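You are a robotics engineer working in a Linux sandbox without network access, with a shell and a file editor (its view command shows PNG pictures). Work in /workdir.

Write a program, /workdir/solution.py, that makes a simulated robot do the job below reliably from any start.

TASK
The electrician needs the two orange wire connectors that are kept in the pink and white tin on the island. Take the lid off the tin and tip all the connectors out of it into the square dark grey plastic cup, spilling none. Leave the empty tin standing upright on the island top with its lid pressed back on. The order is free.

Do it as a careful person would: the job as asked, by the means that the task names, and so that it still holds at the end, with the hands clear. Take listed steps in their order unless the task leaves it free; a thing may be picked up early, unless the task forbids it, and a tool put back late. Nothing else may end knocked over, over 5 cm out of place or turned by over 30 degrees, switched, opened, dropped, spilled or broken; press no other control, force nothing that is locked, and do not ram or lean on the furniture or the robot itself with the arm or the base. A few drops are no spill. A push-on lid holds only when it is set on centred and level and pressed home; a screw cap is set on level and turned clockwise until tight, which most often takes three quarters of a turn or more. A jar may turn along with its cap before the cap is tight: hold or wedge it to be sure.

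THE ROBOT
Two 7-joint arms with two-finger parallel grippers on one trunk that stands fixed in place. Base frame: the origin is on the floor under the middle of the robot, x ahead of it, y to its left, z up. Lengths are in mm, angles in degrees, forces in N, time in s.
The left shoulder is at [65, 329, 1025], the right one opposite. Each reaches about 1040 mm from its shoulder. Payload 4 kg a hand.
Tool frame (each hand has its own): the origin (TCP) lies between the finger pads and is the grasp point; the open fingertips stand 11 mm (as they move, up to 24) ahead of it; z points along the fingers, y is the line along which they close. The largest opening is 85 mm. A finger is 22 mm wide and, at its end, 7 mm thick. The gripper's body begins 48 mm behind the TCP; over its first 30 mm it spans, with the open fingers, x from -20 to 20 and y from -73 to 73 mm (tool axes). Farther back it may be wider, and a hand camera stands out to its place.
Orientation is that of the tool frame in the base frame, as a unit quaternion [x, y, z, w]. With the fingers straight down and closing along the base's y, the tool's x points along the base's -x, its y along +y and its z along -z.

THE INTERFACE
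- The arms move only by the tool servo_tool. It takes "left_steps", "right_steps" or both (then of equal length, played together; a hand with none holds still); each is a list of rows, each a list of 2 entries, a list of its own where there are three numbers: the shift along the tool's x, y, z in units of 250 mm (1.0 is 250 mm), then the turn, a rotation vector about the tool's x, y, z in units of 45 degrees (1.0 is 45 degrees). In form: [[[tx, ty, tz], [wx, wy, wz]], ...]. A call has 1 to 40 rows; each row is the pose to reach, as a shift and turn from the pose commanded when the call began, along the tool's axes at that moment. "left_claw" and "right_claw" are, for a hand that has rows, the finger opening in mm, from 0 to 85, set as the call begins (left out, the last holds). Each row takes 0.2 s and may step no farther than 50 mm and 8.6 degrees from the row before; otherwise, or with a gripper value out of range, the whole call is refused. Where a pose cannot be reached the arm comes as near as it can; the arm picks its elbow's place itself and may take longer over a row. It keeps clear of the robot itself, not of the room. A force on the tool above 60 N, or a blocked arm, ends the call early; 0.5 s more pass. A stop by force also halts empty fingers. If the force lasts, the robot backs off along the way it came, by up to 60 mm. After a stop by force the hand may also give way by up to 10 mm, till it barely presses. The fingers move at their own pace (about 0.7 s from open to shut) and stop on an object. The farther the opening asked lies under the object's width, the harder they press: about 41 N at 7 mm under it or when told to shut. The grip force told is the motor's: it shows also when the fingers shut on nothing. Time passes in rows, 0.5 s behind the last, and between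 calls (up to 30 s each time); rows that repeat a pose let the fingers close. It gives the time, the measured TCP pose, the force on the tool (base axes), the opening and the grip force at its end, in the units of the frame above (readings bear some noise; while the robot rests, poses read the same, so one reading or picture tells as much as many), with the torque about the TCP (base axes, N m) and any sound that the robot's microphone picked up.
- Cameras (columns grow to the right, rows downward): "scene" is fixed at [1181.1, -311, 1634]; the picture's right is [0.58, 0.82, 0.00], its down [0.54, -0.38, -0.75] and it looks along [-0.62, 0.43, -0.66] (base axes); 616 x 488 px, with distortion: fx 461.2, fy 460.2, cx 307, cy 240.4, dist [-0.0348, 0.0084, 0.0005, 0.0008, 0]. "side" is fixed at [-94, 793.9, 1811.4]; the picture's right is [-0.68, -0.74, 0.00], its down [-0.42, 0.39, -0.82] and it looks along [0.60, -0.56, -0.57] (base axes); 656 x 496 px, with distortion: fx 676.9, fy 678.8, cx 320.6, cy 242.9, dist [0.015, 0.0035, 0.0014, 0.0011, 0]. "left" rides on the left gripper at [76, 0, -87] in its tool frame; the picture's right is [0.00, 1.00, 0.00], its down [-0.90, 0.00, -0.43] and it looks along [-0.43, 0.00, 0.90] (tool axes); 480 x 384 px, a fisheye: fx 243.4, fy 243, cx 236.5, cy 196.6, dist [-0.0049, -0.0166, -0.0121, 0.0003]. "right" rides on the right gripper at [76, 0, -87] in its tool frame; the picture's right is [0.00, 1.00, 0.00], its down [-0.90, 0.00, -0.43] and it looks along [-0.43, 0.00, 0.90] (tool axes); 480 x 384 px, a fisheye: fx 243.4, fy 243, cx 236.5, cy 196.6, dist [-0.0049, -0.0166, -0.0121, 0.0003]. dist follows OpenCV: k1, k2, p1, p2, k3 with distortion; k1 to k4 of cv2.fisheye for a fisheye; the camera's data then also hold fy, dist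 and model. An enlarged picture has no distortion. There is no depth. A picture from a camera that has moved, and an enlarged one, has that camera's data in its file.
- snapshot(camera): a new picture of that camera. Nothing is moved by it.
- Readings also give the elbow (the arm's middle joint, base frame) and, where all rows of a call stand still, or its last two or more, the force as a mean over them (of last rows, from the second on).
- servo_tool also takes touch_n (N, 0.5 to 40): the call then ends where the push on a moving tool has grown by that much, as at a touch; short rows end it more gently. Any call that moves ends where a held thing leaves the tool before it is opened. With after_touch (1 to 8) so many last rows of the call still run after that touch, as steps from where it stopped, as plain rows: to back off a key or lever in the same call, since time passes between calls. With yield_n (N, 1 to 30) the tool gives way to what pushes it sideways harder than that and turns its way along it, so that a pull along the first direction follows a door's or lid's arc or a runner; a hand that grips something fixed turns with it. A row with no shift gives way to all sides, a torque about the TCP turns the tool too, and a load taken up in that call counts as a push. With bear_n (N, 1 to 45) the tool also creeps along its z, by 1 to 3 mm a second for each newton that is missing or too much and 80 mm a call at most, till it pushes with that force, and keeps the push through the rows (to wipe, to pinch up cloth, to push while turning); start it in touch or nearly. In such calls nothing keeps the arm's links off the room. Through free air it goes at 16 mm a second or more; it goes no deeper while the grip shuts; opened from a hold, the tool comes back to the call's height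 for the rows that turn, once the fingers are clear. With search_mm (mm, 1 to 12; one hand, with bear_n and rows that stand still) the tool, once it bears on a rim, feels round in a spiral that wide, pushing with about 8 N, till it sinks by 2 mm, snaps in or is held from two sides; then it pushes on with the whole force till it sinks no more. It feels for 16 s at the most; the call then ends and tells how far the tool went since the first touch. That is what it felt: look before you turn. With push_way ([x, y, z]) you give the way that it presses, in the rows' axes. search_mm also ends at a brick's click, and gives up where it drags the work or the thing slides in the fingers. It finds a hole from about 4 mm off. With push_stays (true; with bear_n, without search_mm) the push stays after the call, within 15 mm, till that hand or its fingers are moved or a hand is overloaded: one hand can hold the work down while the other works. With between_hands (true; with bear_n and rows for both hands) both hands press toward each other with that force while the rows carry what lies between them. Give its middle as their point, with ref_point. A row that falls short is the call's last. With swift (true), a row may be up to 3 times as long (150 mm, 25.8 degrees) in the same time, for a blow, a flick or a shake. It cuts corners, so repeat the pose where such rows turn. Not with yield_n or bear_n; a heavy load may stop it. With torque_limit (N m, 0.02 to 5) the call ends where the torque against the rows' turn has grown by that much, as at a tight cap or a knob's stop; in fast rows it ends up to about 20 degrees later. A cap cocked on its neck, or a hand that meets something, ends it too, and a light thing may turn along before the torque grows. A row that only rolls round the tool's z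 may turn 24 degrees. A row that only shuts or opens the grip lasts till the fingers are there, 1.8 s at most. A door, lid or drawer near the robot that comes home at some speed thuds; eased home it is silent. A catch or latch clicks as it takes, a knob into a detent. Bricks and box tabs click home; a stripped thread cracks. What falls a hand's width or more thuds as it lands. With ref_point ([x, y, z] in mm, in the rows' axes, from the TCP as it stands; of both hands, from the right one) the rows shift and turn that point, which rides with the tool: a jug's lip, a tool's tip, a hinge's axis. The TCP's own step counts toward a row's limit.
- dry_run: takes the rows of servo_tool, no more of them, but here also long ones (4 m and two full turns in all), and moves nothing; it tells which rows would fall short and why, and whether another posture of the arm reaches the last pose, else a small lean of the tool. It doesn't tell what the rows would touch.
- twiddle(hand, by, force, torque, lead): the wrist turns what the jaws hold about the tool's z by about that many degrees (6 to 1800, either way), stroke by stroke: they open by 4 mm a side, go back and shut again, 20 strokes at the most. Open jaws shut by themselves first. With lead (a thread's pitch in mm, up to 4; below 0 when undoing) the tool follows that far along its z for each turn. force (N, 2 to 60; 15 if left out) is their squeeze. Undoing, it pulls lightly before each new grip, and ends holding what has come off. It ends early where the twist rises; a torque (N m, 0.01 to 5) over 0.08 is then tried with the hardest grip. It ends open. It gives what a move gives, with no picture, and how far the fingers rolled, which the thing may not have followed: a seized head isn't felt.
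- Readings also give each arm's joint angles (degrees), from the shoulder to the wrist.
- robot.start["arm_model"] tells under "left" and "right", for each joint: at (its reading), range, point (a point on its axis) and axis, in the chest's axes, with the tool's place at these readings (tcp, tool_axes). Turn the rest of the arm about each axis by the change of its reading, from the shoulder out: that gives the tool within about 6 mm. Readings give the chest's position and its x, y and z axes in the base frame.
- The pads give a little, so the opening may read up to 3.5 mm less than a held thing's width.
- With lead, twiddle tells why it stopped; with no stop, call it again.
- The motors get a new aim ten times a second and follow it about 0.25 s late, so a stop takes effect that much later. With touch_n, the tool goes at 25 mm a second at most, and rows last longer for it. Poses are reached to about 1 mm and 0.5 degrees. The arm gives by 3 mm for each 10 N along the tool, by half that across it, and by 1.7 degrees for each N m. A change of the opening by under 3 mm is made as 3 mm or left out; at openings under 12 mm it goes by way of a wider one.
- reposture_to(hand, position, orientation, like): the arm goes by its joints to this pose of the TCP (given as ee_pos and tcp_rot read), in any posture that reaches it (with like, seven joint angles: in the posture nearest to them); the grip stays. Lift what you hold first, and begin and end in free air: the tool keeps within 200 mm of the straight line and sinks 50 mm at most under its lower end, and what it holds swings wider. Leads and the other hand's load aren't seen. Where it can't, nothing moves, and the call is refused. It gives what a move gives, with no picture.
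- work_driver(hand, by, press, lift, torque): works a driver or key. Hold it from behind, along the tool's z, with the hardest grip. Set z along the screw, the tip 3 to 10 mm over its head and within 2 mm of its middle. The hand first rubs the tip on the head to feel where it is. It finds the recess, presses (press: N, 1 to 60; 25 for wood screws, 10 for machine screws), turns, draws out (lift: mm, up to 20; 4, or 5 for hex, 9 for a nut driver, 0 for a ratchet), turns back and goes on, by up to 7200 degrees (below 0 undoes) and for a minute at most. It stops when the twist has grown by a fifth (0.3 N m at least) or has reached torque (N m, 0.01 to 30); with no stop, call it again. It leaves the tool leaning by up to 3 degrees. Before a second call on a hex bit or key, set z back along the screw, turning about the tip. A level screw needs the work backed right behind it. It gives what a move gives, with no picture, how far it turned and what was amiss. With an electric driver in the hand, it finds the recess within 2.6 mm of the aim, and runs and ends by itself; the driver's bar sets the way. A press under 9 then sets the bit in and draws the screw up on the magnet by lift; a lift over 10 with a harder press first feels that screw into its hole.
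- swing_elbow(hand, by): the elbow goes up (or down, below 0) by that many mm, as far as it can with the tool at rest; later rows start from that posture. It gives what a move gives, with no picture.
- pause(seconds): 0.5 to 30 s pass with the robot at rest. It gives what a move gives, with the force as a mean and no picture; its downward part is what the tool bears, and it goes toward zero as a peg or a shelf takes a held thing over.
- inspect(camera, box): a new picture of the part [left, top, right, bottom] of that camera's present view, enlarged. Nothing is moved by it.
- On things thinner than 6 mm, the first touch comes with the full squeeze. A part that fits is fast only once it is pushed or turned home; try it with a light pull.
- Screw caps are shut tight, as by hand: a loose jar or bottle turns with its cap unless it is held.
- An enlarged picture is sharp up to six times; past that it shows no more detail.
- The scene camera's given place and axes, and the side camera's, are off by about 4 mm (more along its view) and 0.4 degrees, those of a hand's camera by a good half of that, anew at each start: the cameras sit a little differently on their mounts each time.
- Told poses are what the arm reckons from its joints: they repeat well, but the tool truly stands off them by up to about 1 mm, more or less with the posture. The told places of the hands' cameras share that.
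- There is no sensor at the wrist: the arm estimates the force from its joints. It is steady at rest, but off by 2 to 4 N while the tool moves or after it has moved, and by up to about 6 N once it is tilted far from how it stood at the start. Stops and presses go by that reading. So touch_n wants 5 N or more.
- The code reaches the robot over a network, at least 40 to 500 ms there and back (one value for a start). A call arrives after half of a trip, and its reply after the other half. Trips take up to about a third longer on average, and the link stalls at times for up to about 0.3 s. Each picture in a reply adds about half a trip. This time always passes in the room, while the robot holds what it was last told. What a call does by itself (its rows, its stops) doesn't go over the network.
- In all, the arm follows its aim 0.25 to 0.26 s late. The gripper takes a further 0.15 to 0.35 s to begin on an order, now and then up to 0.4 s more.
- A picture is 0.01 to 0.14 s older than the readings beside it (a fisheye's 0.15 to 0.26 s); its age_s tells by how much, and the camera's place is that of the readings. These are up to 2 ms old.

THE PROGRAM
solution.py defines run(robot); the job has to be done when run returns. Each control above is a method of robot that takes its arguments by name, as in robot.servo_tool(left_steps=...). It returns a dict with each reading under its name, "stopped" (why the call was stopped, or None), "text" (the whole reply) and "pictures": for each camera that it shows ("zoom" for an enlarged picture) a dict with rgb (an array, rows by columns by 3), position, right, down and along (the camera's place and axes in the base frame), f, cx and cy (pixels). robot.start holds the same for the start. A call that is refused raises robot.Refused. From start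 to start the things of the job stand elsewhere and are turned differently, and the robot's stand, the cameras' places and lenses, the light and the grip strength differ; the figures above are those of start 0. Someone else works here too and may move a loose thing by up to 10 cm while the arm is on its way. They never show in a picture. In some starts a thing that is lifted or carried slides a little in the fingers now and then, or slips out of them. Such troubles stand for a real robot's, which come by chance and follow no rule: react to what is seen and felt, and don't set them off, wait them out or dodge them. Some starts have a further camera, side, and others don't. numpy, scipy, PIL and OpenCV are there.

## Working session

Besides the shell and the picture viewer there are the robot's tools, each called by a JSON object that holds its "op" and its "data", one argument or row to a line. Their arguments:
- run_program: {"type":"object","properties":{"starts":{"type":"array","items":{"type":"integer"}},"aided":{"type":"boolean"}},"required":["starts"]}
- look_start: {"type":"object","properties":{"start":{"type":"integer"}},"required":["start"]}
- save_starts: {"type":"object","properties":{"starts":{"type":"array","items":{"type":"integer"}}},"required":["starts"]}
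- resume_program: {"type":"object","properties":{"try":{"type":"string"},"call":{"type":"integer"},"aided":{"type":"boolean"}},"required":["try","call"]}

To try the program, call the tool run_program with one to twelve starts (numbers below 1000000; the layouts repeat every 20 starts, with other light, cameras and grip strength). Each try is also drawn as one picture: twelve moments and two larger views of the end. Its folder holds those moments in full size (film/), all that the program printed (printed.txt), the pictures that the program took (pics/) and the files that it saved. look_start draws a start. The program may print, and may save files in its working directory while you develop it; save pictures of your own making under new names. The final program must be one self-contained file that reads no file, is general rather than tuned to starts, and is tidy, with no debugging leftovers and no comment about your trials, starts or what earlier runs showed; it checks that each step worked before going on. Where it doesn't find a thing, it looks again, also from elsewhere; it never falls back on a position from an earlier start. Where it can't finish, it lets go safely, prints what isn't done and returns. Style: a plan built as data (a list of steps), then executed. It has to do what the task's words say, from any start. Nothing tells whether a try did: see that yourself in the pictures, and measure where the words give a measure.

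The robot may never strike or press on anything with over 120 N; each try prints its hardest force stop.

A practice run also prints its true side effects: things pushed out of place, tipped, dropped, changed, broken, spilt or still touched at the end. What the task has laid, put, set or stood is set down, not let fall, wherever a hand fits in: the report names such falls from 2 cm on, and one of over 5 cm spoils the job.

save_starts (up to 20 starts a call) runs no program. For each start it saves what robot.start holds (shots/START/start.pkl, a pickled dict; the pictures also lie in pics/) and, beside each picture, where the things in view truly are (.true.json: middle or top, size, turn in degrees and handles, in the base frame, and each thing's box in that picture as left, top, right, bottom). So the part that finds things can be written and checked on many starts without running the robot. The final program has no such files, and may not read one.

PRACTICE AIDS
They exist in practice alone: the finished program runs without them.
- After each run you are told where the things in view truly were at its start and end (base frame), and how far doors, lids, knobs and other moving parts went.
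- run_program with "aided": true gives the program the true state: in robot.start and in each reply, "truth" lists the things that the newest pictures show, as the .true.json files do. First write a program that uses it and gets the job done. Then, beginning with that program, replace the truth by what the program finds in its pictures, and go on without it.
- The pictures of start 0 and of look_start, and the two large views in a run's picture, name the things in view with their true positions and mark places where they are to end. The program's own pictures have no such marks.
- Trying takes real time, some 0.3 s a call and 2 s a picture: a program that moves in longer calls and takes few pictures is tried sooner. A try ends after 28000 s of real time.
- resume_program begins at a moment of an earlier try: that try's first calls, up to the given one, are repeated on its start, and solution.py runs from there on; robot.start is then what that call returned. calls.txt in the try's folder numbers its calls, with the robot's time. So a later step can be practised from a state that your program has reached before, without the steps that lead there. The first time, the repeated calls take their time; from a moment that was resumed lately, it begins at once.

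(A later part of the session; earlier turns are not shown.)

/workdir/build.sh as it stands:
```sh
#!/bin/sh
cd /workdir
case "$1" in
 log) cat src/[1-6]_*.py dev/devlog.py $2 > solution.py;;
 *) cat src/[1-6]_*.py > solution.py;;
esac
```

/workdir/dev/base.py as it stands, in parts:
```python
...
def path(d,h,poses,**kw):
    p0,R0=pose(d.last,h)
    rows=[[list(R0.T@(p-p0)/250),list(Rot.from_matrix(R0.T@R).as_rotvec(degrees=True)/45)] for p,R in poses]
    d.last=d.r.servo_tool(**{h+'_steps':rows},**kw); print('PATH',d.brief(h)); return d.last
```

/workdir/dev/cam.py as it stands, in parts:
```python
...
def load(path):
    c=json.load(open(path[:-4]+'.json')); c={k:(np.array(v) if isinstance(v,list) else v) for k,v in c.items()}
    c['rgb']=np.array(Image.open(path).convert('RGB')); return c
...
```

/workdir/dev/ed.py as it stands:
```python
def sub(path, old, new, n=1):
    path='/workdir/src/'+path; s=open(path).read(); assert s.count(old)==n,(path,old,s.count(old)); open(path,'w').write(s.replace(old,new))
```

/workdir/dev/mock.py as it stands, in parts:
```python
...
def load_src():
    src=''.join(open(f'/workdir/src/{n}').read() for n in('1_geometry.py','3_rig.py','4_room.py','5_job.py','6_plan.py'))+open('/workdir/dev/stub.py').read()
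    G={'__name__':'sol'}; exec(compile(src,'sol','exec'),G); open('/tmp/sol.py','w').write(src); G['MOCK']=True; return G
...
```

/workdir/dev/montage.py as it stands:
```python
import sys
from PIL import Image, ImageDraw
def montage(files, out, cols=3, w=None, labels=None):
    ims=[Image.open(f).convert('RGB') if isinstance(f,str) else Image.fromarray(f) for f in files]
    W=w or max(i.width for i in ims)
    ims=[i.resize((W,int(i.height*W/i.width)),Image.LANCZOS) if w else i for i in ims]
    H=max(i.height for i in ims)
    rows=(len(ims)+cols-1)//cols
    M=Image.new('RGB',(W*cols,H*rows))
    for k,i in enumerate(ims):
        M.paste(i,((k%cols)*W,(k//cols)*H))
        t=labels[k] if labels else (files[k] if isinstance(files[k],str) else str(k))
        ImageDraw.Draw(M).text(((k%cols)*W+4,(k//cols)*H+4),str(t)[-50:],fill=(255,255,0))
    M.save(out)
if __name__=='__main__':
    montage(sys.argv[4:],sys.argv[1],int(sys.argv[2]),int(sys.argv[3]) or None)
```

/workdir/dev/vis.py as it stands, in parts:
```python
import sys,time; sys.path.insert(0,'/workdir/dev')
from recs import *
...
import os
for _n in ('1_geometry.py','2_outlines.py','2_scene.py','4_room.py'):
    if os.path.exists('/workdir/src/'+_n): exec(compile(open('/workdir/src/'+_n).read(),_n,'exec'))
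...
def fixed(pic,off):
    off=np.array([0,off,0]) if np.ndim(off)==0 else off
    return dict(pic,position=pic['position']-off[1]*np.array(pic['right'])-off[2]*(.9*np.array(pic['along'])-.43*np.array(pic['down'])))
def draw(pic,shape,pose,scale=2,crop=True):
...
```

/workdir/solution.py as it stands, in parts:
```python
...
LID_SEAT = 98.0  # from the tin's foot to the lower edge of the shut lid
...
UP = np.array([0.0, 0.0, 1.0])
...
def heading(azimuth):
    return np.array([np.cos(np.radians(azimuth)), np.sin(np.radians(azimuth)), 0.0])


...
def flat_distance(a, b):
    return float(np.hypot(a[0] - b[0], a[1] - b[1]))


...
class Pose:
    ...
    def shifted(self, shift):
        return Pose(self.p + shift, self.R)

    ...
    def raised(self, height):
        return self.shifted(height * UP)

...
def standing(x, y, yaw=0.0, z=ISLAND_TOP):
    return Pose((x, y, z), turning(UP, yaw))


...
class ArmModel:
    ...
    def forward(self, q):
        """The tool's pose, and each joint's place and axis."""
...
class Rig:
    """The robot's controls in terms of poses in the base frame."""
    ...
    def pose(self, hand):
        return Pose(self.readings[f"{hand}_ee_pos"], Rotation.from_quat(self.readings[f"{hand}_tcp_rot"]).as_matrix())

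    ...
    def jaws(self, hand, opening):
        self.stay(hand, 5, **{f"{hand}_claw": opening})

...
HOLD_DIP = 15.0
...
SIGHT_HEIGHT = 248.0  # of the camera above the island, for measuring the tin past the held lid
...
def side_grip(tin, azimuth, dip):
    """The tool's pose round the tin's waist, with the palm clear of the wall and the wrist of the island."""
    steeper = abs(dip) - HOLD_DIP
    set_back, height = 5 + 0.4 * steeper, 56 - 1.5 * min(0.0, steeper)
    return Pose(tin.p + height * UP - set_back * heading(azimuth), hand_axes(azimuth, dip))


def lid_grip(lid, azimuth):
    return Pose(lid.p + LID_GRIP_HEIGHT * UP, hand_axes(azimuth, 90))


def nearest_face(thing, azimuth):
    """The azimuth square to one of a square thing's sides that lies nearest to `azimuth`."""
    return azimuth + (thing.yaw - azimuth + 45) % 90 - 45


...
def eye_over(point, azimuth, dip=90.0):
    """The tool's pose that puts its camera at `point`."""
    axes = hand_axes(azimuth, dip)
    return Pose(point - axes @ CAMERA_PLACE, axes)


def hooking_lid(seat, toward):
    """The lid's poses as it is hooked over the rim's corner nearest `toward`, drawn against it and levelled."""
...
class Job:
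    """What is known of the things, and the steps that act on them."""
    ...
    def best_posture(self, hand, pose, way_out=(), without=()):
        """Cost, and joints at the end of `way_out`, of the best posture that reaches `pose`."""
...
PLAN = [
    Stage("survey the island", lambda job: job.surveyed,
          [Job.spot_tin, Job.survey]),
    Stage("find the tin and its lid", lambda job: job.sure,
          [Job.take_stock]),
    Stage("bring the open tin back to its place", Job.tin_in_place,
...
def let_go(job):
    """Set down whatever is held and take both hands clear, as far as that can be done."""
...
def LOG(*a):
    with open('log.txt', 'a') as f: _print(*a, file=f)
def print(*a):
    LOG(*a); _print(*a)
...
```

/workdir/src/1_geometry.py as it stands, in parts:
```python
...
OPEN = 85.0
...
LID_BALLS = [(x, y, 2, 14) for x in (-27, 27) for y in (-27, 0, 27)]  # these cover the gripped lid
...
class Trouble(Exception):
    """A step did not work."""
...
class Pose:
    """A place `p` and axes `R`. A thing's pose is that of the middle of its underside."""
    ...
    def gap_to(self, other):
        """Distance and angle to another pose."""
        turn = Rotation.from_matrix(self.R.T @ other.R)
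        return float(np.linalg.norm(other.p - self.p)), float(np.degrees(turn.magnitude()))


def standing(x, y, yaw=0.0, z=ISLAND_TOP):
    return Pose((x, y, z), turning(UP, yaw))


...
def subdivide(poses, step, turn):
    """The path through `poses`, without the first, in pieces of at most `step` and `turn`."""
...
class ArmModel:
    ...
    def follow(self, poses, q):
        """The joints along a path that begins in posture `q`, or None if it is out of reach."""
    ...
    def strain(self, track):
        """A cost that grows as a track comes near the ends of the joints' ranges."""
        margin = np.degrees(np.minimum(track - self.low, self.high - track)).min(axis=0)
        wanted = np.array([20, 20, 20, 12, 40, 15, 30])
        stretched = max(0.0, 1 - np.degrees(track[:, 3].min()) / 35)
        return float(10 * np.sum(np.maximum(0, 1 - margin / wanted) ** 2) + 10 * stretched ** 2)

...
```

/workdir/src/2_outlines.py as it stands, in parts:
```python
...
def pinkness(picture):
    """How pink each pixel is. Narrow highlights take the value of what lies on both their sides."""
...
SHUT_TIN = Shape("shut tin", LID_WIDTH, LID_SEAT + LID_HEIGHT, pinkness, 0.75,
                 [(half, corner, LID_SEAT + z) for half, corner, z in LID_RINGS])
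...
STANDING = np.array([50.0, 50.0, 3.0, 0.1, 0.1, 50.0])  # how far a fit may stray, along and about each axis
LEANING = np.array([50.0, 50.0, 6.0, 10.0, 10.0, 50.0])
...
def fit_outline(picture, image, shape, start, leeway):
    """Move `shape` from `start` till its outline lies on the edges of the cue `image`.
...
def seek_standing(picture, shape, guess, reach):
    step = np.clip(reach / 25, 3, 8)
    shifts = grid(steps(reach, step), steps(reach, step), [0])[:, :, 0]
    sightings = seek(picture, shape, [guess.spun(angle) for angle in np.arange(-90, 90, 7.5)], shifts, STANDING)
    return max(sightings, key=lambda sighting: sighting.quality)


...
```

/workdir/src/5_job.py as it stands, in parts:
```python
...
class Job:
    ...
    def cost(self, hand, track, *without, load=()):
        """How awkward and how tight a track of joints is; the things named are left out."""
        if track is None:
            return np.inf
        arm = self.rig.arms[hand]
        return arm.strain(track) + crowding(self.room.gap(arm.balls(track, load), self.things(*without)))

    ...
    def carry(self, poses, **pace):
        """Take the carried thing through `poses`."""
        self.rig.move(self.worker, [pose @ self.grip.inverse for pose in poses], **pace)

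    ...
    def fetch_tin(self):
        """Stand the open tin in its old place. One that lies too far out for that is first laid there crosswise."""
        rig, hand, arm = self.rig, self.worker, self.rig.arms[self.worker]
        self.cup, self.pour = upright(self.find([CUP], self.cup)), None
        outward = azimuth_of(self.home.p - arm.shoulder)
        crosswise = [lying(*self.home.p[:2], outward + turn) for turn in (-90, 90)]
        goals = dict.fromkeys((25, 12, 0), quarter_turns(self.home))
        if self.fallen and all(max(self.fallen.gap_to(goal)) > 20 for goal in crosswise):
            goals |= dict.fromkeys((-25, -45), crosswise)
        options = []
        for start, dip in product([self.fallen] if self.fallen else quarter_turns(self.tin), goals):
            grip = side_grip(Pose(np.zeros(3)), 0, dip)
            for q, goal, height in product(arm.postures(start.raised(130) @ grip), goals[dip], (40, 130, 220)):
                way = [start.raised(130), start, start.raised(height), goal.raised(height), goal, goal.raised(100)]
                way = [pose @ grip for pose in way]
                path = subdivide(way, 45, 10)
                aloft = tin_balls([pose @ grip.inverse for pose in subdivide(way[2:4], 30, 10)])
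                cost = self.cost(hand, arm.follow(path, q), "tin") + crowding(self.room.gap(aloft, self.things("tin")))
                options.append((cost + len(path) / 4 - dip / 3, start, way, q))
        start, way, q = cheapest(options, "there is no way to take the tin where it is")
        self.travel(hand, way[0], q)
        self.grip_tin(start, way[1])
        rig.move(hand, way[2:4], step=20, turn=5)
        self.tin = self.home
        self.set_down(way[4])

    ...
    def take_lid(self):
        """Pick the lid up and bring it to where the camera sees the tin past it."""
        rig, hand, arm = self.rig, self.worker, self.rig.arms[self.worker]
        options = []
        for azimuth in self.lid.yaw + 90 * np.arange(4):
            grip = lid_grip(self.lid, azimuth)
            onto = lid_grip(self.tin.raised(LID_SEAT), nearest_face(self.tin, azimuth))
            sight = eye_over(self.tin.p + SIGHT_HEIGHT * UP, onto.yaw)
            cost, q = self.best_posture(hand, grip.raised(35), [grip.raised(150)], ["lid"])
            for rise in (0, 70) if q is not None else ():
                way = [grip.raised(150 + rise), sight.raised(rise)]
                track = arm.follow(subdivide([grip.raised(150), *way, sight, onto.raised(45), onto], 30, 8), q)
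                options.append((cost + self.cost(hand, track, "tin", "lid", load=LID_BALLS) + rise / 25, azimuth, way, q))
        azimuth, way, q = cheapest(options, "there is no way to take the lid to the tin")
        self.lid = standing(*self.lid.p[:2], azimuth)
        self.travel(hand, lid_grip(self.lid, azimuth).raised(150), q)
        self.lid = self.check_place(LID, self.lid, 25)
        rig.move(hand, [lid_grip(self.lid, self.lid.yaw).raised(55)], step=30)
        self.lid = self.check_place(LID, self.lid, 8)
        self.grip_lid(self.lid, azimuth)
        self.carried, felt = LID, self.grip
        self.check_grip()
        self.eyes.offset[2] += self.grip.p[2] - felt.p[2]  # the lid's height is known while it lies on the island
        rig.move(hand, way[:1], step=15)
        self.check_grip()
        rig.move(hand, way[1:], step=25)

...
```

```bash
cd /workdir; ./build.sh; cat > dev/holds.py <<'E'
import sys,pickle,glob,json; sys.path.insert(0,'/workdir')
from solution import *
np.set_printoptions(precision=0,suppress=True,linewidth=200)
for k in map(int,sys.argv[1:]):
    class R: start=pickle.load(open(f'/workdir/shots/{k}/start.pkl','rb'))
    job=Job(R); T=[t for f in glob.glob(f'/workdir/shots/{k}/pics/*.true.json') for t in (lambda d:d if isinstance(d,list) else d.get('things',d))(json.load(open(f)))]
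    g=lambda n:[standing(*t['centre'][:2],t['yaw']) for t in T if t['name']==n][0]
    job.tin,job.cup=g('tea tin'),g('parts cup'); arms=job.rig.arms
    w,h=sorted(arms,key=lambda a:flat_distance(arms[a].shoulder,job.tin.p))
    if k==int(sys.argv[1]): print(np.degrees(arms[h].low),np.degrees(arms[h].high))
    for az in job.tin.yaw+90*np.arange(4):
        grip=side_grip(job.tin,az,HOLD_DIP); before=grip.shifted(-80*grip.R[:,2]); waiting=before.shifted(150*UP-70*heading(az))
        c,q=job.best_posture(h,grip,[before,waiting],['tin']); top=lid_grip(job.tin.raised(LID_SEAT),az); c2,q2=job.best_posture(w,top,[top.raised(55)],['tin'])
        if q is not None and q2 is not None: print(k,h,az%360,round(c,1),np.degrees(q),'wrist',arms[h].forward(q)[1][5],'elbow',arms[h].forward(q)[1][3],round(c2,1),np.degrees(q2))
E
python dev/holds.py $(seq 0 19)
```

```text
[-175. -126. -175.    2. -175. -117. -175.] [175. 126. 175. 145. 175. 117. 175.]
0 right 89.99999999999999 3.2 [-14.  45. -42.  82. -57.  53. 110.] wrist [ 581. -241. 1197.] elbow [ 345. -406. 1325.] 0.9 [  13.   32.    1.   62.   -0.   86. -103.]
0 right 0.0 3.6 [ 80.  40.  -5.  79. -97. -79.  63.] wrist [ 130.  210. 1197.] elbow [ 114.  -65. 1348.] 0.6 [ 13.  32.   0.  62.  -0.  86. -13.]
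1 right 89.99999999999999 3.1 [  5.  44.  -5.  71. -77.  74. 112.] wrist [ 630. -249. 1197.] elbow [ 350. -308. 1328.] 0.9 [  13.   40.    1.   47.   -0.   93. -102.]
1 right 0.0 3.6 [ 74.  40.  -5.  79. -95. -74.  64.] wrist [ 179.  202. 1197.] elbow [ 138.  -71. 1347.] 0.6 [ 12.  40.  -0.  47.   0.  93. -13.]
2 right 89.99999999999999 3.2 [  7.  36.   4.  86. -81.  81. 121.] wrist [ 572. -291. 1197.] elbow [ 307. -305. 1365.] 0.9 [  19.   32.    1.   61.   -0.   87. -108.]
2 right 0.0 3.6 [ 79.  34.  -6.  90. -96. -79.  57.] wrist [ 121.  160. 1197.] elbow [ 110. -100. 1374.] 0.6 [ 18.  32.  -0.  61.   0.  87. -18.]
3 right 89.99999999999999 3.2 [ 15.  46.  -2.  67. -80.  69. 109.] wrist [ 630. -169. 1197.] elbow [ 354. -258. 1318.] 0.8 [  5.  38.   0.  51.  -0.  91. -95.]
3 right 0.0 3.6 [ 77.  51.  -4.  57. -99. -77.  75.] wrist [ 179.  282. 1197.] elbow [ 137.  -14. 1293.] 0.5 [ 5. 38.  0. 51. -0. 91. -5.]
4 right 89.99999999999999 3.2 [  7.  34.   5.  90. -82.  80. 123.] wrist [ 554. -291. 1197.] elbow [ 294. -305. 1374.] 0.9 [  19.   30.    1.   65.   -0.   85. -109.]
4 right 0.0 3.6 [ 81.  34.  -6.  91. -98. -80.  57.] wrist [ 103.  160. 1197.] elbow [ 101.  -99. 1374.] 0.5 [ 19.  30.  -1.  65.   0.  85. -19.]
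5 right 89.99999999999999 19.4 [ 17.  47.  -1.  65. -81.  68. 108.] wrist [ 630. -149. 1197.] elbow [ 355. -246. 1313.] 0.9 [  3.  38.   0.  52.  -0.  91. -93.]
5 right 0.0 3.6 [  78.   54.   -3.   51. -100.  -78.   78.] wrist [ 179.  302. 1197.] elbow [ 136.    0. 1274.] 0.5 [ 3. 38.  0. 52. -0. 91. -3.]
6 right 89.99999999999999 3.2 [ 14.  46.  -2.  67. -80.  70. 109.] wrist [ 630. -174. 1197.] elbow [ 353. -261. 1318.] 0.9 [  5.  38.   0.  51.  -0.  91. -95.]
6 right 0.0 3.6 [ 77.  50.  -4.  59. -98. -77.  74.] wrist [ 179.  277. 1197.] elbow [ 137.  -18. 1297.] 0.6 [ 5. 38.  0. 51. -0. 91. -5.]
7 left 315.0 3.4 [ 57.  18.   2. 118. -19. -33.  13.] wrist [ 254.   42. 1197.] elbow [ 135.  223. 1425.] 0.4 [  6.  29.   0.  67.  -0.  85. -51.]
8 right 89.99999999999999 5.1 [ 12.  38.   4.  83. -84.  76. 119.] wrist [ 579. -241. 1197.] elbow [ 312. -281. 1358.] 0.9 [  13.   31.    1.   62.   -0.   86. -103.]
8 right 0.0 3.6 [ 80.  40.  -5.  79. -97. -79.  63.] wrist [ 128.  210. 1197.] elbow [ 113.  -65. 1348.] 0.6 [ 13.  31.   0.  62.  -0.  86. -13.]
9 right 89.99999999999999 3.2 [  6.  38.   4.  82. -81.  81. 119.] wrist [ 593. -291. 1197.] elbow [ 321. -306. 1354.] 0.8 [  18.   36.    1.   55.   -0.   89. -107.]
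9 right 0.0 3.6 [ 77.  34.  -6.  90. -95. -77.  58.] wrist [ 142.  160. 1197.] elbow [ 119. -100. 1372.] 0.5 [ 17.  36.  -0.  55.   0.  89. -18.]
10 right 89.99999999999999 3.2 [  7.  35.   5.  88. -81.  81. 122.] wrist [ 565. -291. 1197.] elbow [ 302. -305. 1368.] 0.9 [  19.   31.    1.   62.   -0.   86. -108.]
10 right 0.0 3.6 [ 80.  34.  -6.  91. -97. -79.  57.] wrist [ 114.  160. 1197.] elbow [ 106. -100. 1374.] 0.6 [ 18.  31.  -1.  62.   0.  86. -19.]
11 right 89.99999999999999 3.2 [  0.  43.   3.  73. -78.  86. 116.] wrist [ 630. -340. 1197.] elbow [ 347. -333. 1333.] 0.9 [  21.   45.    1.   37.   -1.   98. -111.]
11 right 0.0 3.5 [ 108.   38.   53.  100. -114.  -43.   62.] wrist [ 179.  111. 1197.] elbow [ -14.  -80. 1355.] 0.6 [ 21.  45.  -0.  37.   0.  98. -21.]
12 right 89.99999999999999 3.2 [  0.  43.   3.  73. -77.  86. 116.] wrist [ 630. -342. 1197.] elbow [ 347. -334. 1333.] 0.9 [  21.   46.    1.   36.   -1.   98. -111.]
12 right 0.0 3.5 [ 110.   39.   56.  100. -115.  -41.   63.] wrist [ 179.  109. 1197.] elbow [ -23.  -77. 1350.] 0.6 [ 21.  46.  -0.  36.   0.  98. -21.]
13 right 89.99999999999999 3.2 [  8.  51.  -0.  56. -77.  78. 105.] wrist [ 682. -241. 1197.] elbow [ 385. -290. 1289.] 1.8 [  11.   51.    1.   25.   -0.  104. -101.]
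13 right 0.0 3.6 [ 70.  43.  -5.  74. -94. -70.  67.] wrist [ 231.  210. 1197.] elbow [ 163.  -65. 1335.] 1.5 [ 11.  51.  -0.  25.   0. 104. -11.]
14 right 89.99999999999999 3.2 [  0.  43.   3.  73. -77.  86. 116.] wrist [ 630. -341. 1197.] elbow [ 347. -334. 1333.] 0.9 [  21.   45.    1.   37.   -1.   98. -111.]
14 right 0.0 3.5 [ 109.   38.   54.  100. -114.  -42.   63.] wrist [ 179.  110. 1197.] elbow [ -18.  -79. 1353.] 0.6 [ 21.  45.  -0.  37.   0.  98. -21.]
15 right 89.99999999999999 3.2 [  6.  38.   4.  83. -81.  81. 119.] wrist [ 588. -291. 1197.] elbow [ 318. -306. 1357.] 0.9 [  18.   35.    1.   56.   -0.   89. -107.]
15 right 0.0 3.6 [ 77.  34.  -6.  90. -96. -77.  58.] wrist [ 137.  160. 1197.] elbow [ 117. -100. 1373.] 0.6 [ 17.  35.  -0.  56.   0.  89. -18.]
16 right 89.99999999999999 3.1 [  9.  44.  -3.  70. -78.  73. 111.] wrist [ 630. -225. 1197.] elbow [ 351. -292. 1326.] 0.9 [  10.   39.    1.   49.   -0.   92. -100.]
16 right 0.0 3.6 [ 75.  43.  -5.  73. -96. -75.  67.] wrist [ 179.  226. 1197.] elbow [ 138.  -54. 1333.] 0.6 [ 10.  39.   0.  49.  -0.  92. -10.]
17 right 89.99999999999999 3.1 [  6.  44.  -5.  71. -77.  74. 112.] wrist [ 630. -247. 1197.] elbow [ 351. -307. 1328.] 0.9 [  13.   40.    1.   47.   -0.   93. -102.]
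17 right 0.0 3.6 [ 75.  40.  -5.  78. -95. -74.  64.] wrist [ 179.  204. 1197.] elbow [ 138.  -70. 1346.] 0.6 [ 12.  40.  -0.  47.   0.  93. -12.]
18 right 89.99999999999999 3.2 [  7.  37.   4.  85. -81.  81. 120.] wrist [ 580. -291. 1197.] elbow [ 312. -306. 1361.] 0.9 [  18.   34.    1.   58.   -0.   88. -108.]
18 right 0.0 3.7 [ 78.  34.  -6.  90. -96. -78.  57.] wrist [ 129.  160. 1197.] elbow [ 113. -100. 1373.] 0.6 [ 18.  34.  -0.  58.   0.  88. -18.]
19 right 89.99999999999999 3.2 [-11.  44. -36.  81. -62.  56. 112.] wrist [ 583. -241. 1197.] elbow [ 341. -389. 1332.] 0.9 [  13.   32.    1.   61.   -0.   87. -103.]
19 right 0.0 3.6 [ 79.  40.  -5.  79. -97. -79.  63.] wrist [ 132.  210. 1197.] elbow [ 115.  -66. 1347.] 0.6 [ 13.  32.   0.  61.  -0.  87. -13.]
```

```bash
cd /workdir; cat > /tmp/e7.py <<'E'
import sys; sys.path.insert(0,'/workdir/dev')
from ed import sub
sub('1_geometry.py','''        wanted = np.array([20, 20, 20, 12, 40, 15, 30])
''','''        wanted = np.array([125, 20, 20, 12, 40, 15, 30])  # the first keeps the arm from crossing the chest
''')
sub('5_job.py','''            onto = lid_grip(self.tin.raised(LID_SEAT), nearest_face(self.tin, azimuth))
            sight = eye_over(self.tin.p + SIGHT_HEIGHT * UP, onto.yaw)
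''','''            seat = standing(*self.tin.p[:2], nearest_face(self.tin, azimuth)).raised(LID_SEAT)
            onto = [pose @ lid_grip(ORIGIN, 0) for pose in hooking_lid(seat, arm.shoulder)]
            sight = eye_over(self.tin.p + SIGHT_HEIGHT * UP, seat.yaw)
''')
sub('5_job.py','''                track = arm.follow(subdivide([grip.raised(150), *way, sight, onto.raised(45), onto], 30, 8), q)
                options.append((cost + self.cost(hand, track, "tin", "lid", load=LID_BALLS) + rise / 25, azimuth, way, q))
''','''                track = arm.follow(subdivide([grip.raised(150), *way, sight, *onto], 30, 8), q)
                carrying = self.cost(hand, track, "tin", "lid", load=LID_BALLS)
                options.append((cost + carrying + rise / 25, azimuth, way, q))
''')
sub('5_job.py','side_grip(Pose(np.zeros(3)), 0, dip)','side_grip(ORIGIN, 0, dip)')
sub('1_geometry.py','''def standing(x, y''','''ORIGIN = Pose(np.zeros(3))


def standing(x, y''')
E
python /tmp/e7.py
cat > dev/liddrop.py <<'E'

# dev only: lose the lid above the tin at several offsets, to practise the recovery
def run(robot):
    job = Job(robot)
    for f in PLAN[0].steps + PLAN[1].steps: f(job)
    job.poured = True
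    _move = Rig.move; B = [None]
    def move(self, hand, poses, **k):
        if B[0] is not None and k.get('turn') == 4:
            s, B[0] = B[0], None
            a, b = self.pose(hand), poses[0]
            _move(self, hand, subdivide([a, b], a.gap_to(b)[0] / 19.99, 90)[:int(s * 20)] if s <= 1 else poses, **k)
            self.jaws(hand, OPEN); raise Trouble('dev drop')
        return _move(self, hand, poses, **k)
    Rig.move = move
    for b in [[2, 1, 0.9, 0.7], [1, 0.8, 0.6, 0.45]][robot.start['left_ee_pos'][0] % 2 > 1]:
        B[0] = b; LOG('BIAS', b)
        job.askew, job.pressed = True, False
        for _ in range(12):
            undone = [st for st in PLAN if not st.done(job)]
            if not undone: break
            try:
                for f in undone[0].steps: f(job)
            except Trouble as t:
                print(f"Could not {undone[0].goal}: {t}"); job.sure = False; let_go(job)
        else: return
        job.sure = False
E
./build.sh log dev/liddrop.py; python -c "
import solution,pickle
for k in range(20): print(k,pickle.load(open(f'shots/{k}/start.pkl','rb'))['left_ee_pos'][0]%2>1,end='; ')"
```

```text
0 True; 1 False; 2 True; 3 True; 4 False; 5 True; 6 False; 7 True; 8 False; 9 False; 10 True; 11 True; 12 False; 13 False; 14 False; 15 True; 16 False; 17 False; 18 False; 19 False; 
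```

{"op": "run_program", "data": {
  "starts": [173,174,175],
  "aided": true
}}

```text
start 173: the program ran to its end; ended at 194 s after 125 calls; force stops 0; side effects: none; picture: runs/022_start173/film.png
truly, at the start (base frame, mm): tea tin middle [682.0, 210.0, 946.0], turned 90.0 degrees; parts cup middle [855.0, 270.0, 932.0], turned -138.0 degrees; island top top [1000.0, 0.0, 890.0], turned 90.0 degrees; fitting list middle [575.0, -95.0, 893.0], its own corners [[662.0, 58.0, 893.0], [448.0, 28.0, 893.0], [487.0, -248.0, 893.0], [701.0, -218.0, 893.0]], 100% lying open; clipboard middle [577.0, -113.0, 896.0], turned -172.0 degrees; lid middle [682.0, 210.0, 997.0], turned 90.0 degrees; first clipboard clip middle [597.0, -254.0, 908.0], turned to -0.0 degrees (shut 0.0, open 30.0)
truly, at the end (base frame, mm): tea tin middle [681.0, 210.0, 946.0], turned 91.0 degrees; parts cup middle [855.0, 270.0, 932.0], turned -138.0 degrees; wire connector middle [692.0, 211.0, 906.0], turned 91.0 degrees; island top top [1000.0, 0.0, 890.0], turned 90.0 degrees; lid middle [673.0, 216.0, 1010.0], turned 88.0 degrees; glue bottle middle [688.0, 427.0, 982.0], turned 55.0 degrees; first clipboard clip middle [597.0, -254.0, 908.0], turned to -0.0 degrees (shut 0.0, open 30.0); tape measure middle [793.0, 439.0, 929.0], turned 80.0 degrees; clipboard middle [577.0, -113.0, 896.0], turned -172.0 degrees; fitting list middle [575.0, -95.0, 893.0], its own corners [[662.0, 58.0, 893.0], [448.0, 28.0, 893.0], [487.0, -248.0, 893.0], [701.0, -218.0, 893.0]], 100% lying open; red tape measure hook middle [797.0, 460.0, 901.0], slid to -0.0 (shut 0.0, open 75.0); island pan unit upper drawer middle [648.0, 272.0, 775.0], slid to 0.0 (shut 0.0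, open 454.0)
truly, parts that move: first clipboard clip turns from 0 (shut) to 30 (open) degrees: -0 at the start, -0 to -0 on the way, -0 at the end; red tape measure hook slides from 0 (shut) to 75 (open) mm: -0 at the start, -0 to -0 on the way, -0 at the end; island pan unit upper drawer slides from 0 (shut) to 454 (open) mm: 0 at the start, 0 to 0 on the way, 0 at the end; yellow tape measure hook slides from 0 (shut) to 75 (open) mm: -0 at the start, -0 to -0 on the way, -0 at the end; island pan unit centre drawer slides from 0 (shut) to 454 (open) mm: 0 at the start, 0 to 0 on the way, 0 at the end
Could not set the lid on the empty tin: dev drop
Could not press the lid home: the shut tin is not where it was
Could not press the lid home: the shut tin is not where it was
Could not press the lid home: the shut tin is not where it was
Could not press the lid home: the shut tin is not where it was
Could not press the lid home: the shut tin is not where it was

start 174: the program ran to its end; ended at 189 s after 117 calls; force stops 0; side effects: none; picture: runs/022_start174/film.png
truly, at the start (base frame, mm): tea tin middle [630.0, 110.0, 946.0], turned 90.0 degrees; parts cup middle [818.0, 194.0, 932.0], turned 120.0 degrees; island top top [1000.0, -50.0, 890.0], turned 90.0 degrees; lid middle [630.0, 110.0, 997.0], turned 90.0 degrees; fitting list middle [575.0, -145.0, 893.0], its own corners [[662.0, 8.0, 893.0], [448.0, -22.0, 893.0], [487.0, -298.0, 893.0], [701.0, -268.0, 893.0]], 100% lying open; clipboard middle [577.0, -163.0, 896.0], turned -172.0 degrees; first clipboard clip middle [597.0, -304.0, 908.0], turned to -0.0 degrees (shut 0.0, open 30.0)
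truly, at the end (base frame, mm): tea tin middle [630.0, 110.0, 946.0], turned 90.0 degrees; parts cup middle [818.0, 194.0, 932.0], turned 120.0 degrees; wire connector middle [642.0, 110.0, 906.0], turned 90.0 degrees; island top top [1000.0, -50.0, 890.0], turned 90.0 degrees; lid middle [624.0, 116.0, 1010.0], turned 89.0 degrees; first clipboard clip middle [597.0, -304.0, 908.0], turned to -0.0 degrees (shut 0.0, open 30.0); glue bottle middle [688.0, 377.0, 982.0], turned 55.0 degrees; clipboard middle [577.0, -163.0, 896.0], turned -172.0 degrees; fitting list middle [575.0, -145.0, 893.0], its own corners [[662.0, 8.0, 893.0], [448.0, -22.0, 893.0], [487.0, -298.0, 893.0], [701.0, -268.0, 893.0]], 100% lying open; tape measure middle [793.0, 389.0, 929.0], turned 80.0 degrees
truly, parts that move: first clipboard clip turns from 0 (shut) to 30 (open) degrees: -0 at the start, -0 to -0 on the way, -0 at the end; island pan unit upper drawer slides from 0 (shut) to 454 (open) mm: 0 at the start, 0 to 0 on the way, 0 at the end; yellow tape measure hook slides from 0 (shut) to 75 (open) mm: -0 at the start, -0 to -0 on the way, -0 at the end; island cutlery unit upper drawer slides from 0 (shut) to 454 (open) mm: 0 at the start, 0 to 0 on the way, 0 at the end; island pan unit centre drawer slides from 0 (shut) to 454 (open) mm: 0 at the start, 0 to 0 on the way, 0 at the end
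Could not set the lid on the empty tin: dev drop
Could not press the lid home: the shut tin is not where it was
Could not press the lid home: the shut tin is not where it was
Could not press the lid home: the shut tin is not where it was
Could not press the lid home: the shut tin is not where it was
Could not press the lid home: the shut tin is not where it was

start 175: the program ran to its end; ended at 202 s after 128 calls; force stops 0; side effects: none; picture: runs/022_start175/film.png
truly, at the start (base frame, mm): tea tin middle [588.0, 160.0, 946.0], turned 90.0 degrees; parts cup middle [899.0, 110.0, 932.0], turned -153.0 degrees; island top top [1000.0, -50.0, 890.0], turned 90.0 degrees; lid middle [588.0, 160.0, 997.0], turned 90.0 degrees; fitting list middle [575.0, -145.0, 893.0], its own corners [[662.0, 8.0, 893.0], [448.0, -22.0, 893.0], [487.0, -298.0, 893.0], [701.0, -268.0, 893.0]], 100% lying open; clipboard middle [577.0, -163.0, 896.0], turned -172.0 degrees
truly, at the end (base frame, mm): tea tin middle [588.0, 160.0, 946.0], turned 90.0 degrees; parts cup middle [899.0, 110.0, 932.0], turned -153.0 degrees; wire connector middle [600.0, 160.0, 906.0], turned 90.0 degrees; island top top [1000.0, -50.0, 890.0], turned 90.0 degrees; lid middle [580.0, 167.0, 1010.0], turned 87.0 degrees; glue bottle middle [688.0, 378.0, 982.0], turned 55.0 degrees; first clipboard clip middle [597.0, -304.0, 908.0], turned to -0.0 degrees (shut 0.0, open 30.0); clipboard middle [577.0, -163.0, 896.0], turned -172.0 degrees; fitting list middle [575.0, -145.0, 893.0], its own corners [[662.0, 8.0, 893.0], [448.0, -22.0, 893.0], [487.0, -298.0, 893.0], [701.0, -268.0, 893.0]], 100% lying open; tape measure middle [793.0, 389.0, 929.0], turned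 80.0 degrees; island pan unit upper drawer middle [648.0, 223.0, 775.0], slid to 0.0 (shut 0.0, open 454.0)
truly, parts that move: first clipboard clip turns from 0 (shut) to 30 (open) degrees: -0 at the start, -0 to -0 on the way, -0 at the end; island pan unit upper drawer slides from 0 (shut) to 454 (open) mm: 0 at the start, 0 to 0 on the way, 0 at the end; yellow tape measure hook slides from 0 (shut) to 75 (open) mm: -0 at the start, -0 to -0 on the way, -0 at the end; island pan unit centre drawer slides from 0 (shut) to 454 (open) mm: 0 at the start, 0 to 0 on the way, 0 at the end; red tape measure hook slides from 0 (shut) to 75 (open) mm: -0 at the start, -0 to -0 on the way, -0 at the end
Could not set the lid on the empty tin: dev drop
Could not press the lid home: the shut tin is not where it was
Could not press the lid home: the shut tin is not where it was
Could not press the lid home: the shut tin is not where it was
Could not press the lid home: the shut tin is not where it was
Could not press the lid home: the shut tin is not where it was
```

```bash
cd /workdir/dev; cat > lean2.py <<'E'
from vis import *
def top(s): return s.pose.carry((s.shape.height-9)*UP)
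def lean(P): return np.degrees(np.arccos(P.R[2,2]))
ims=[]
for run in ('020_start172','022_start173','022_start174','022_start175'):
  n=0
  for f in sorted(glob.glob(f'/workdir/runs/{run}/rec*locate*'),key=lambda f:int(f.split('/rec')[1].split('_')[0])):
    r=pickle.load(open(f,'rb')); t=r['truth'].get('lid')
    if not t or not 1001<t['centre'][2]<1013 or r['shape']=='lid' or r['opening']<84: continue
    n+=1
    if n>(9 if '020' in run else 3): break
    pic=fixed(r['pic'],r['offset']); s=seek_standing(pic,SHUT_TIN,Pose(*r['guess']),140)
    msg=f"{f[14:33]} {r['shape']} found={bool(r['found'])} h={pic['position'][2]-1006:.0f} t{t['tilt']} z{t['centre'][2]} q {s.quality:.2f}"
    if r['zoom'] is not None:
        z=fixed(r['zoom'],r['offset']); im=pinkness(z)
        a=fit_outline(z,im,SHUT_TIN,s.pose,STANDING); b=fit_outline(z,im,SHUT_TIN,a.pose,LEANING); c=fit_outline(z,im,SHUT_TIN,b.pose,LEANING)
        msg+=f" {a.quality:.2f} {b.quality:.2f} {c.quality:.2f} lean {lean(b.pose):.1f} {lean(c.pose):.1f} {top(a)-t['centre']} {top(b)-t['centre']} {top(c)-t['centre']}"
        if n<4 and run[-1] in '23': ims.append(draw(z,SHUT_TIN,b.pose,1,False))
    print(msg)
montage(ims,'/workdir/dev/m1.png',3,400,['']*len(ims))
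E
python lean2.py
```

```text
020_start172/rec71_ shut tin found=False h=201 t24 z1003.0 q 0.72 0.63 0.67 0.63 lean 4.6 4.0 [ 1.9 -1.6 -8.1] [ 2.4 -2.1 -8.5] [ 2.3 -2.  -7.3]
020_start172/rec72_ shut tin found=False h=200 t24 z1003.0 q 0.32
020_start172/rec73_ shut tin found=False h=199 t24 z1003.0 q 0.47 0.30 0.37 0.70 lean 8.0 22.1 [ 4.5 -5.4 -6.2] [ 3.6 -5.8 -4.9] [ 2.5 -4.4 -4.8]
020_start172/rec74_ shut tin found=True h=200 t24 z1003.0 q 0.52 0.38 0.95 0.97 lean 19.4 23.3 [ 2.8 -0.4 -1. ] [ 1.3 -0.2 -1.1] [0.3 0.  0.8]
020_start172/rec75_ shut tin found=False h=200 t24 z1003.0 q 0.62 0.67 0.73 1.00 lean 1.1 22.6 [ 2.  -1.2 -4.6] [ 2.5 -1.1 -2.8] [-0.8 -1.2 -1. ]
020_start172/rec76_ shut tin found=True h=200 t24 z1003.0 q 0.50 0.42 0.97 0.92 lean 19.5 22.0 [ 2.   0.  -0.3] [ 0.5  0.1 -1.3] [-0.4 -0.4  0.6]
020_start172/rec77_ shut tin found=False h=200 t24 z1003.0 q 0.62 0.67 0.77 1.00 lean 1.3 22.9 [ 2.3 -1.2 -4.5] [ 2.8 -0.8 -2.6] [-0.1 -0.9  0. ]
020_start172/rec78_ shut tin found=False h=201 t24 z1003.0 q 0.43 0.42 0.47 0.47 lean 4.0 4.5 [ 4.  -2.8 -5.6] [ 3.6 -2.7 -7.4] [ 3.5 -2.5 -7.7]
020_start172/rec79_ shut tin found=False h=201 t24 z1003.0 q 0.72 0.62 0.63 0.23 lean 4.3 3.5 [ 1.8 -1.4 -8. ] [ 2.2 -2.1 -8. ] [-4.2 -2.8 -8.1]
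022_start173/rec14_ shut tin found=True h=201 t20 z1010.0 q 0.60 0.67 1.00 1.00 lean 18.3 19.8 [ 1.  -0.9 -6.1] [-1.   1.  -1.7] [-1.   1.1 -1.2]
022_start173/rec15_ shut tin found=False h=133 t20 z1010.0 q 0.45 0.47 0.60 0.57 lean 11.6 12.4 [ 2.1 -1.7 -7.5] [ 4.1 -0.1 -2.9] [ 4.3  0.1 -2.1]
022_start173/rec16_ shut tin found=True h=203 t20 z1010.0 q 0.58 0.60 0.98 1.00 lean 18.2 19.8 [ 0.6 -1.1 -5.2] [-1.2  0.7 -1.4] [-1.2  0.7 -1.1]
022_start174/rec14_ shut tin found=True h=204 t20 z1010.0 q 0.62 0.62 0.97 1.00 lean 18.0 19.3 [-0.5 -0.5 -5.8] [-2.4  1.3 -1.8] [-2.4  1.4 -1.1]
022_start174/rec15_ shut tin found=False h=136 t20 z1010.0 q 0.50 0.45 0.62 0.77 lean 13.2 18.2 [-0.8 -2.4 -6.7] [ 0.6 -1.2 -3.7] [2.4 1.1 1.8]
022_start174/rec16_ shut tin found=True h=205 t20 z1010.0 q 0.65 0.60 1.00 1.00 lean 17.6 19.3 [-0.4 -0.6 -4.8] [-2.2  1.2 -1.3] [-2.2  1.2 -1. ]
022_start175/rec14_ shut tin found=True h=202 t20 z1010.0 q 0.58 0.63 1.00 1.00 lean 18.4 20.0 [ 4.3 -1.3 -5.7] [ 2.3  0.7 -1. ] [ 2.3  0.8 -0.4]
022_start175/rec15_ shut tin found=False h=133 t20 z1010.0 q 0.47 0.43 0.55 0.60 lean 9.8 12.6 [ 4.7 -2.1 -7.5] [ 6.5 -0.3 -2.9] [ 7.2 -0.1 -2.4]
022_start175/rec16_ shut tin found=True h=202 t20 z1010.0 q 0.58 0.57 0.98 0.98 lean 18.4 19.9 [ 4.  -0.9 -4.4] [ 2.3  0.9 -1.3] [ 2.3  0.9 -0.9]
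```

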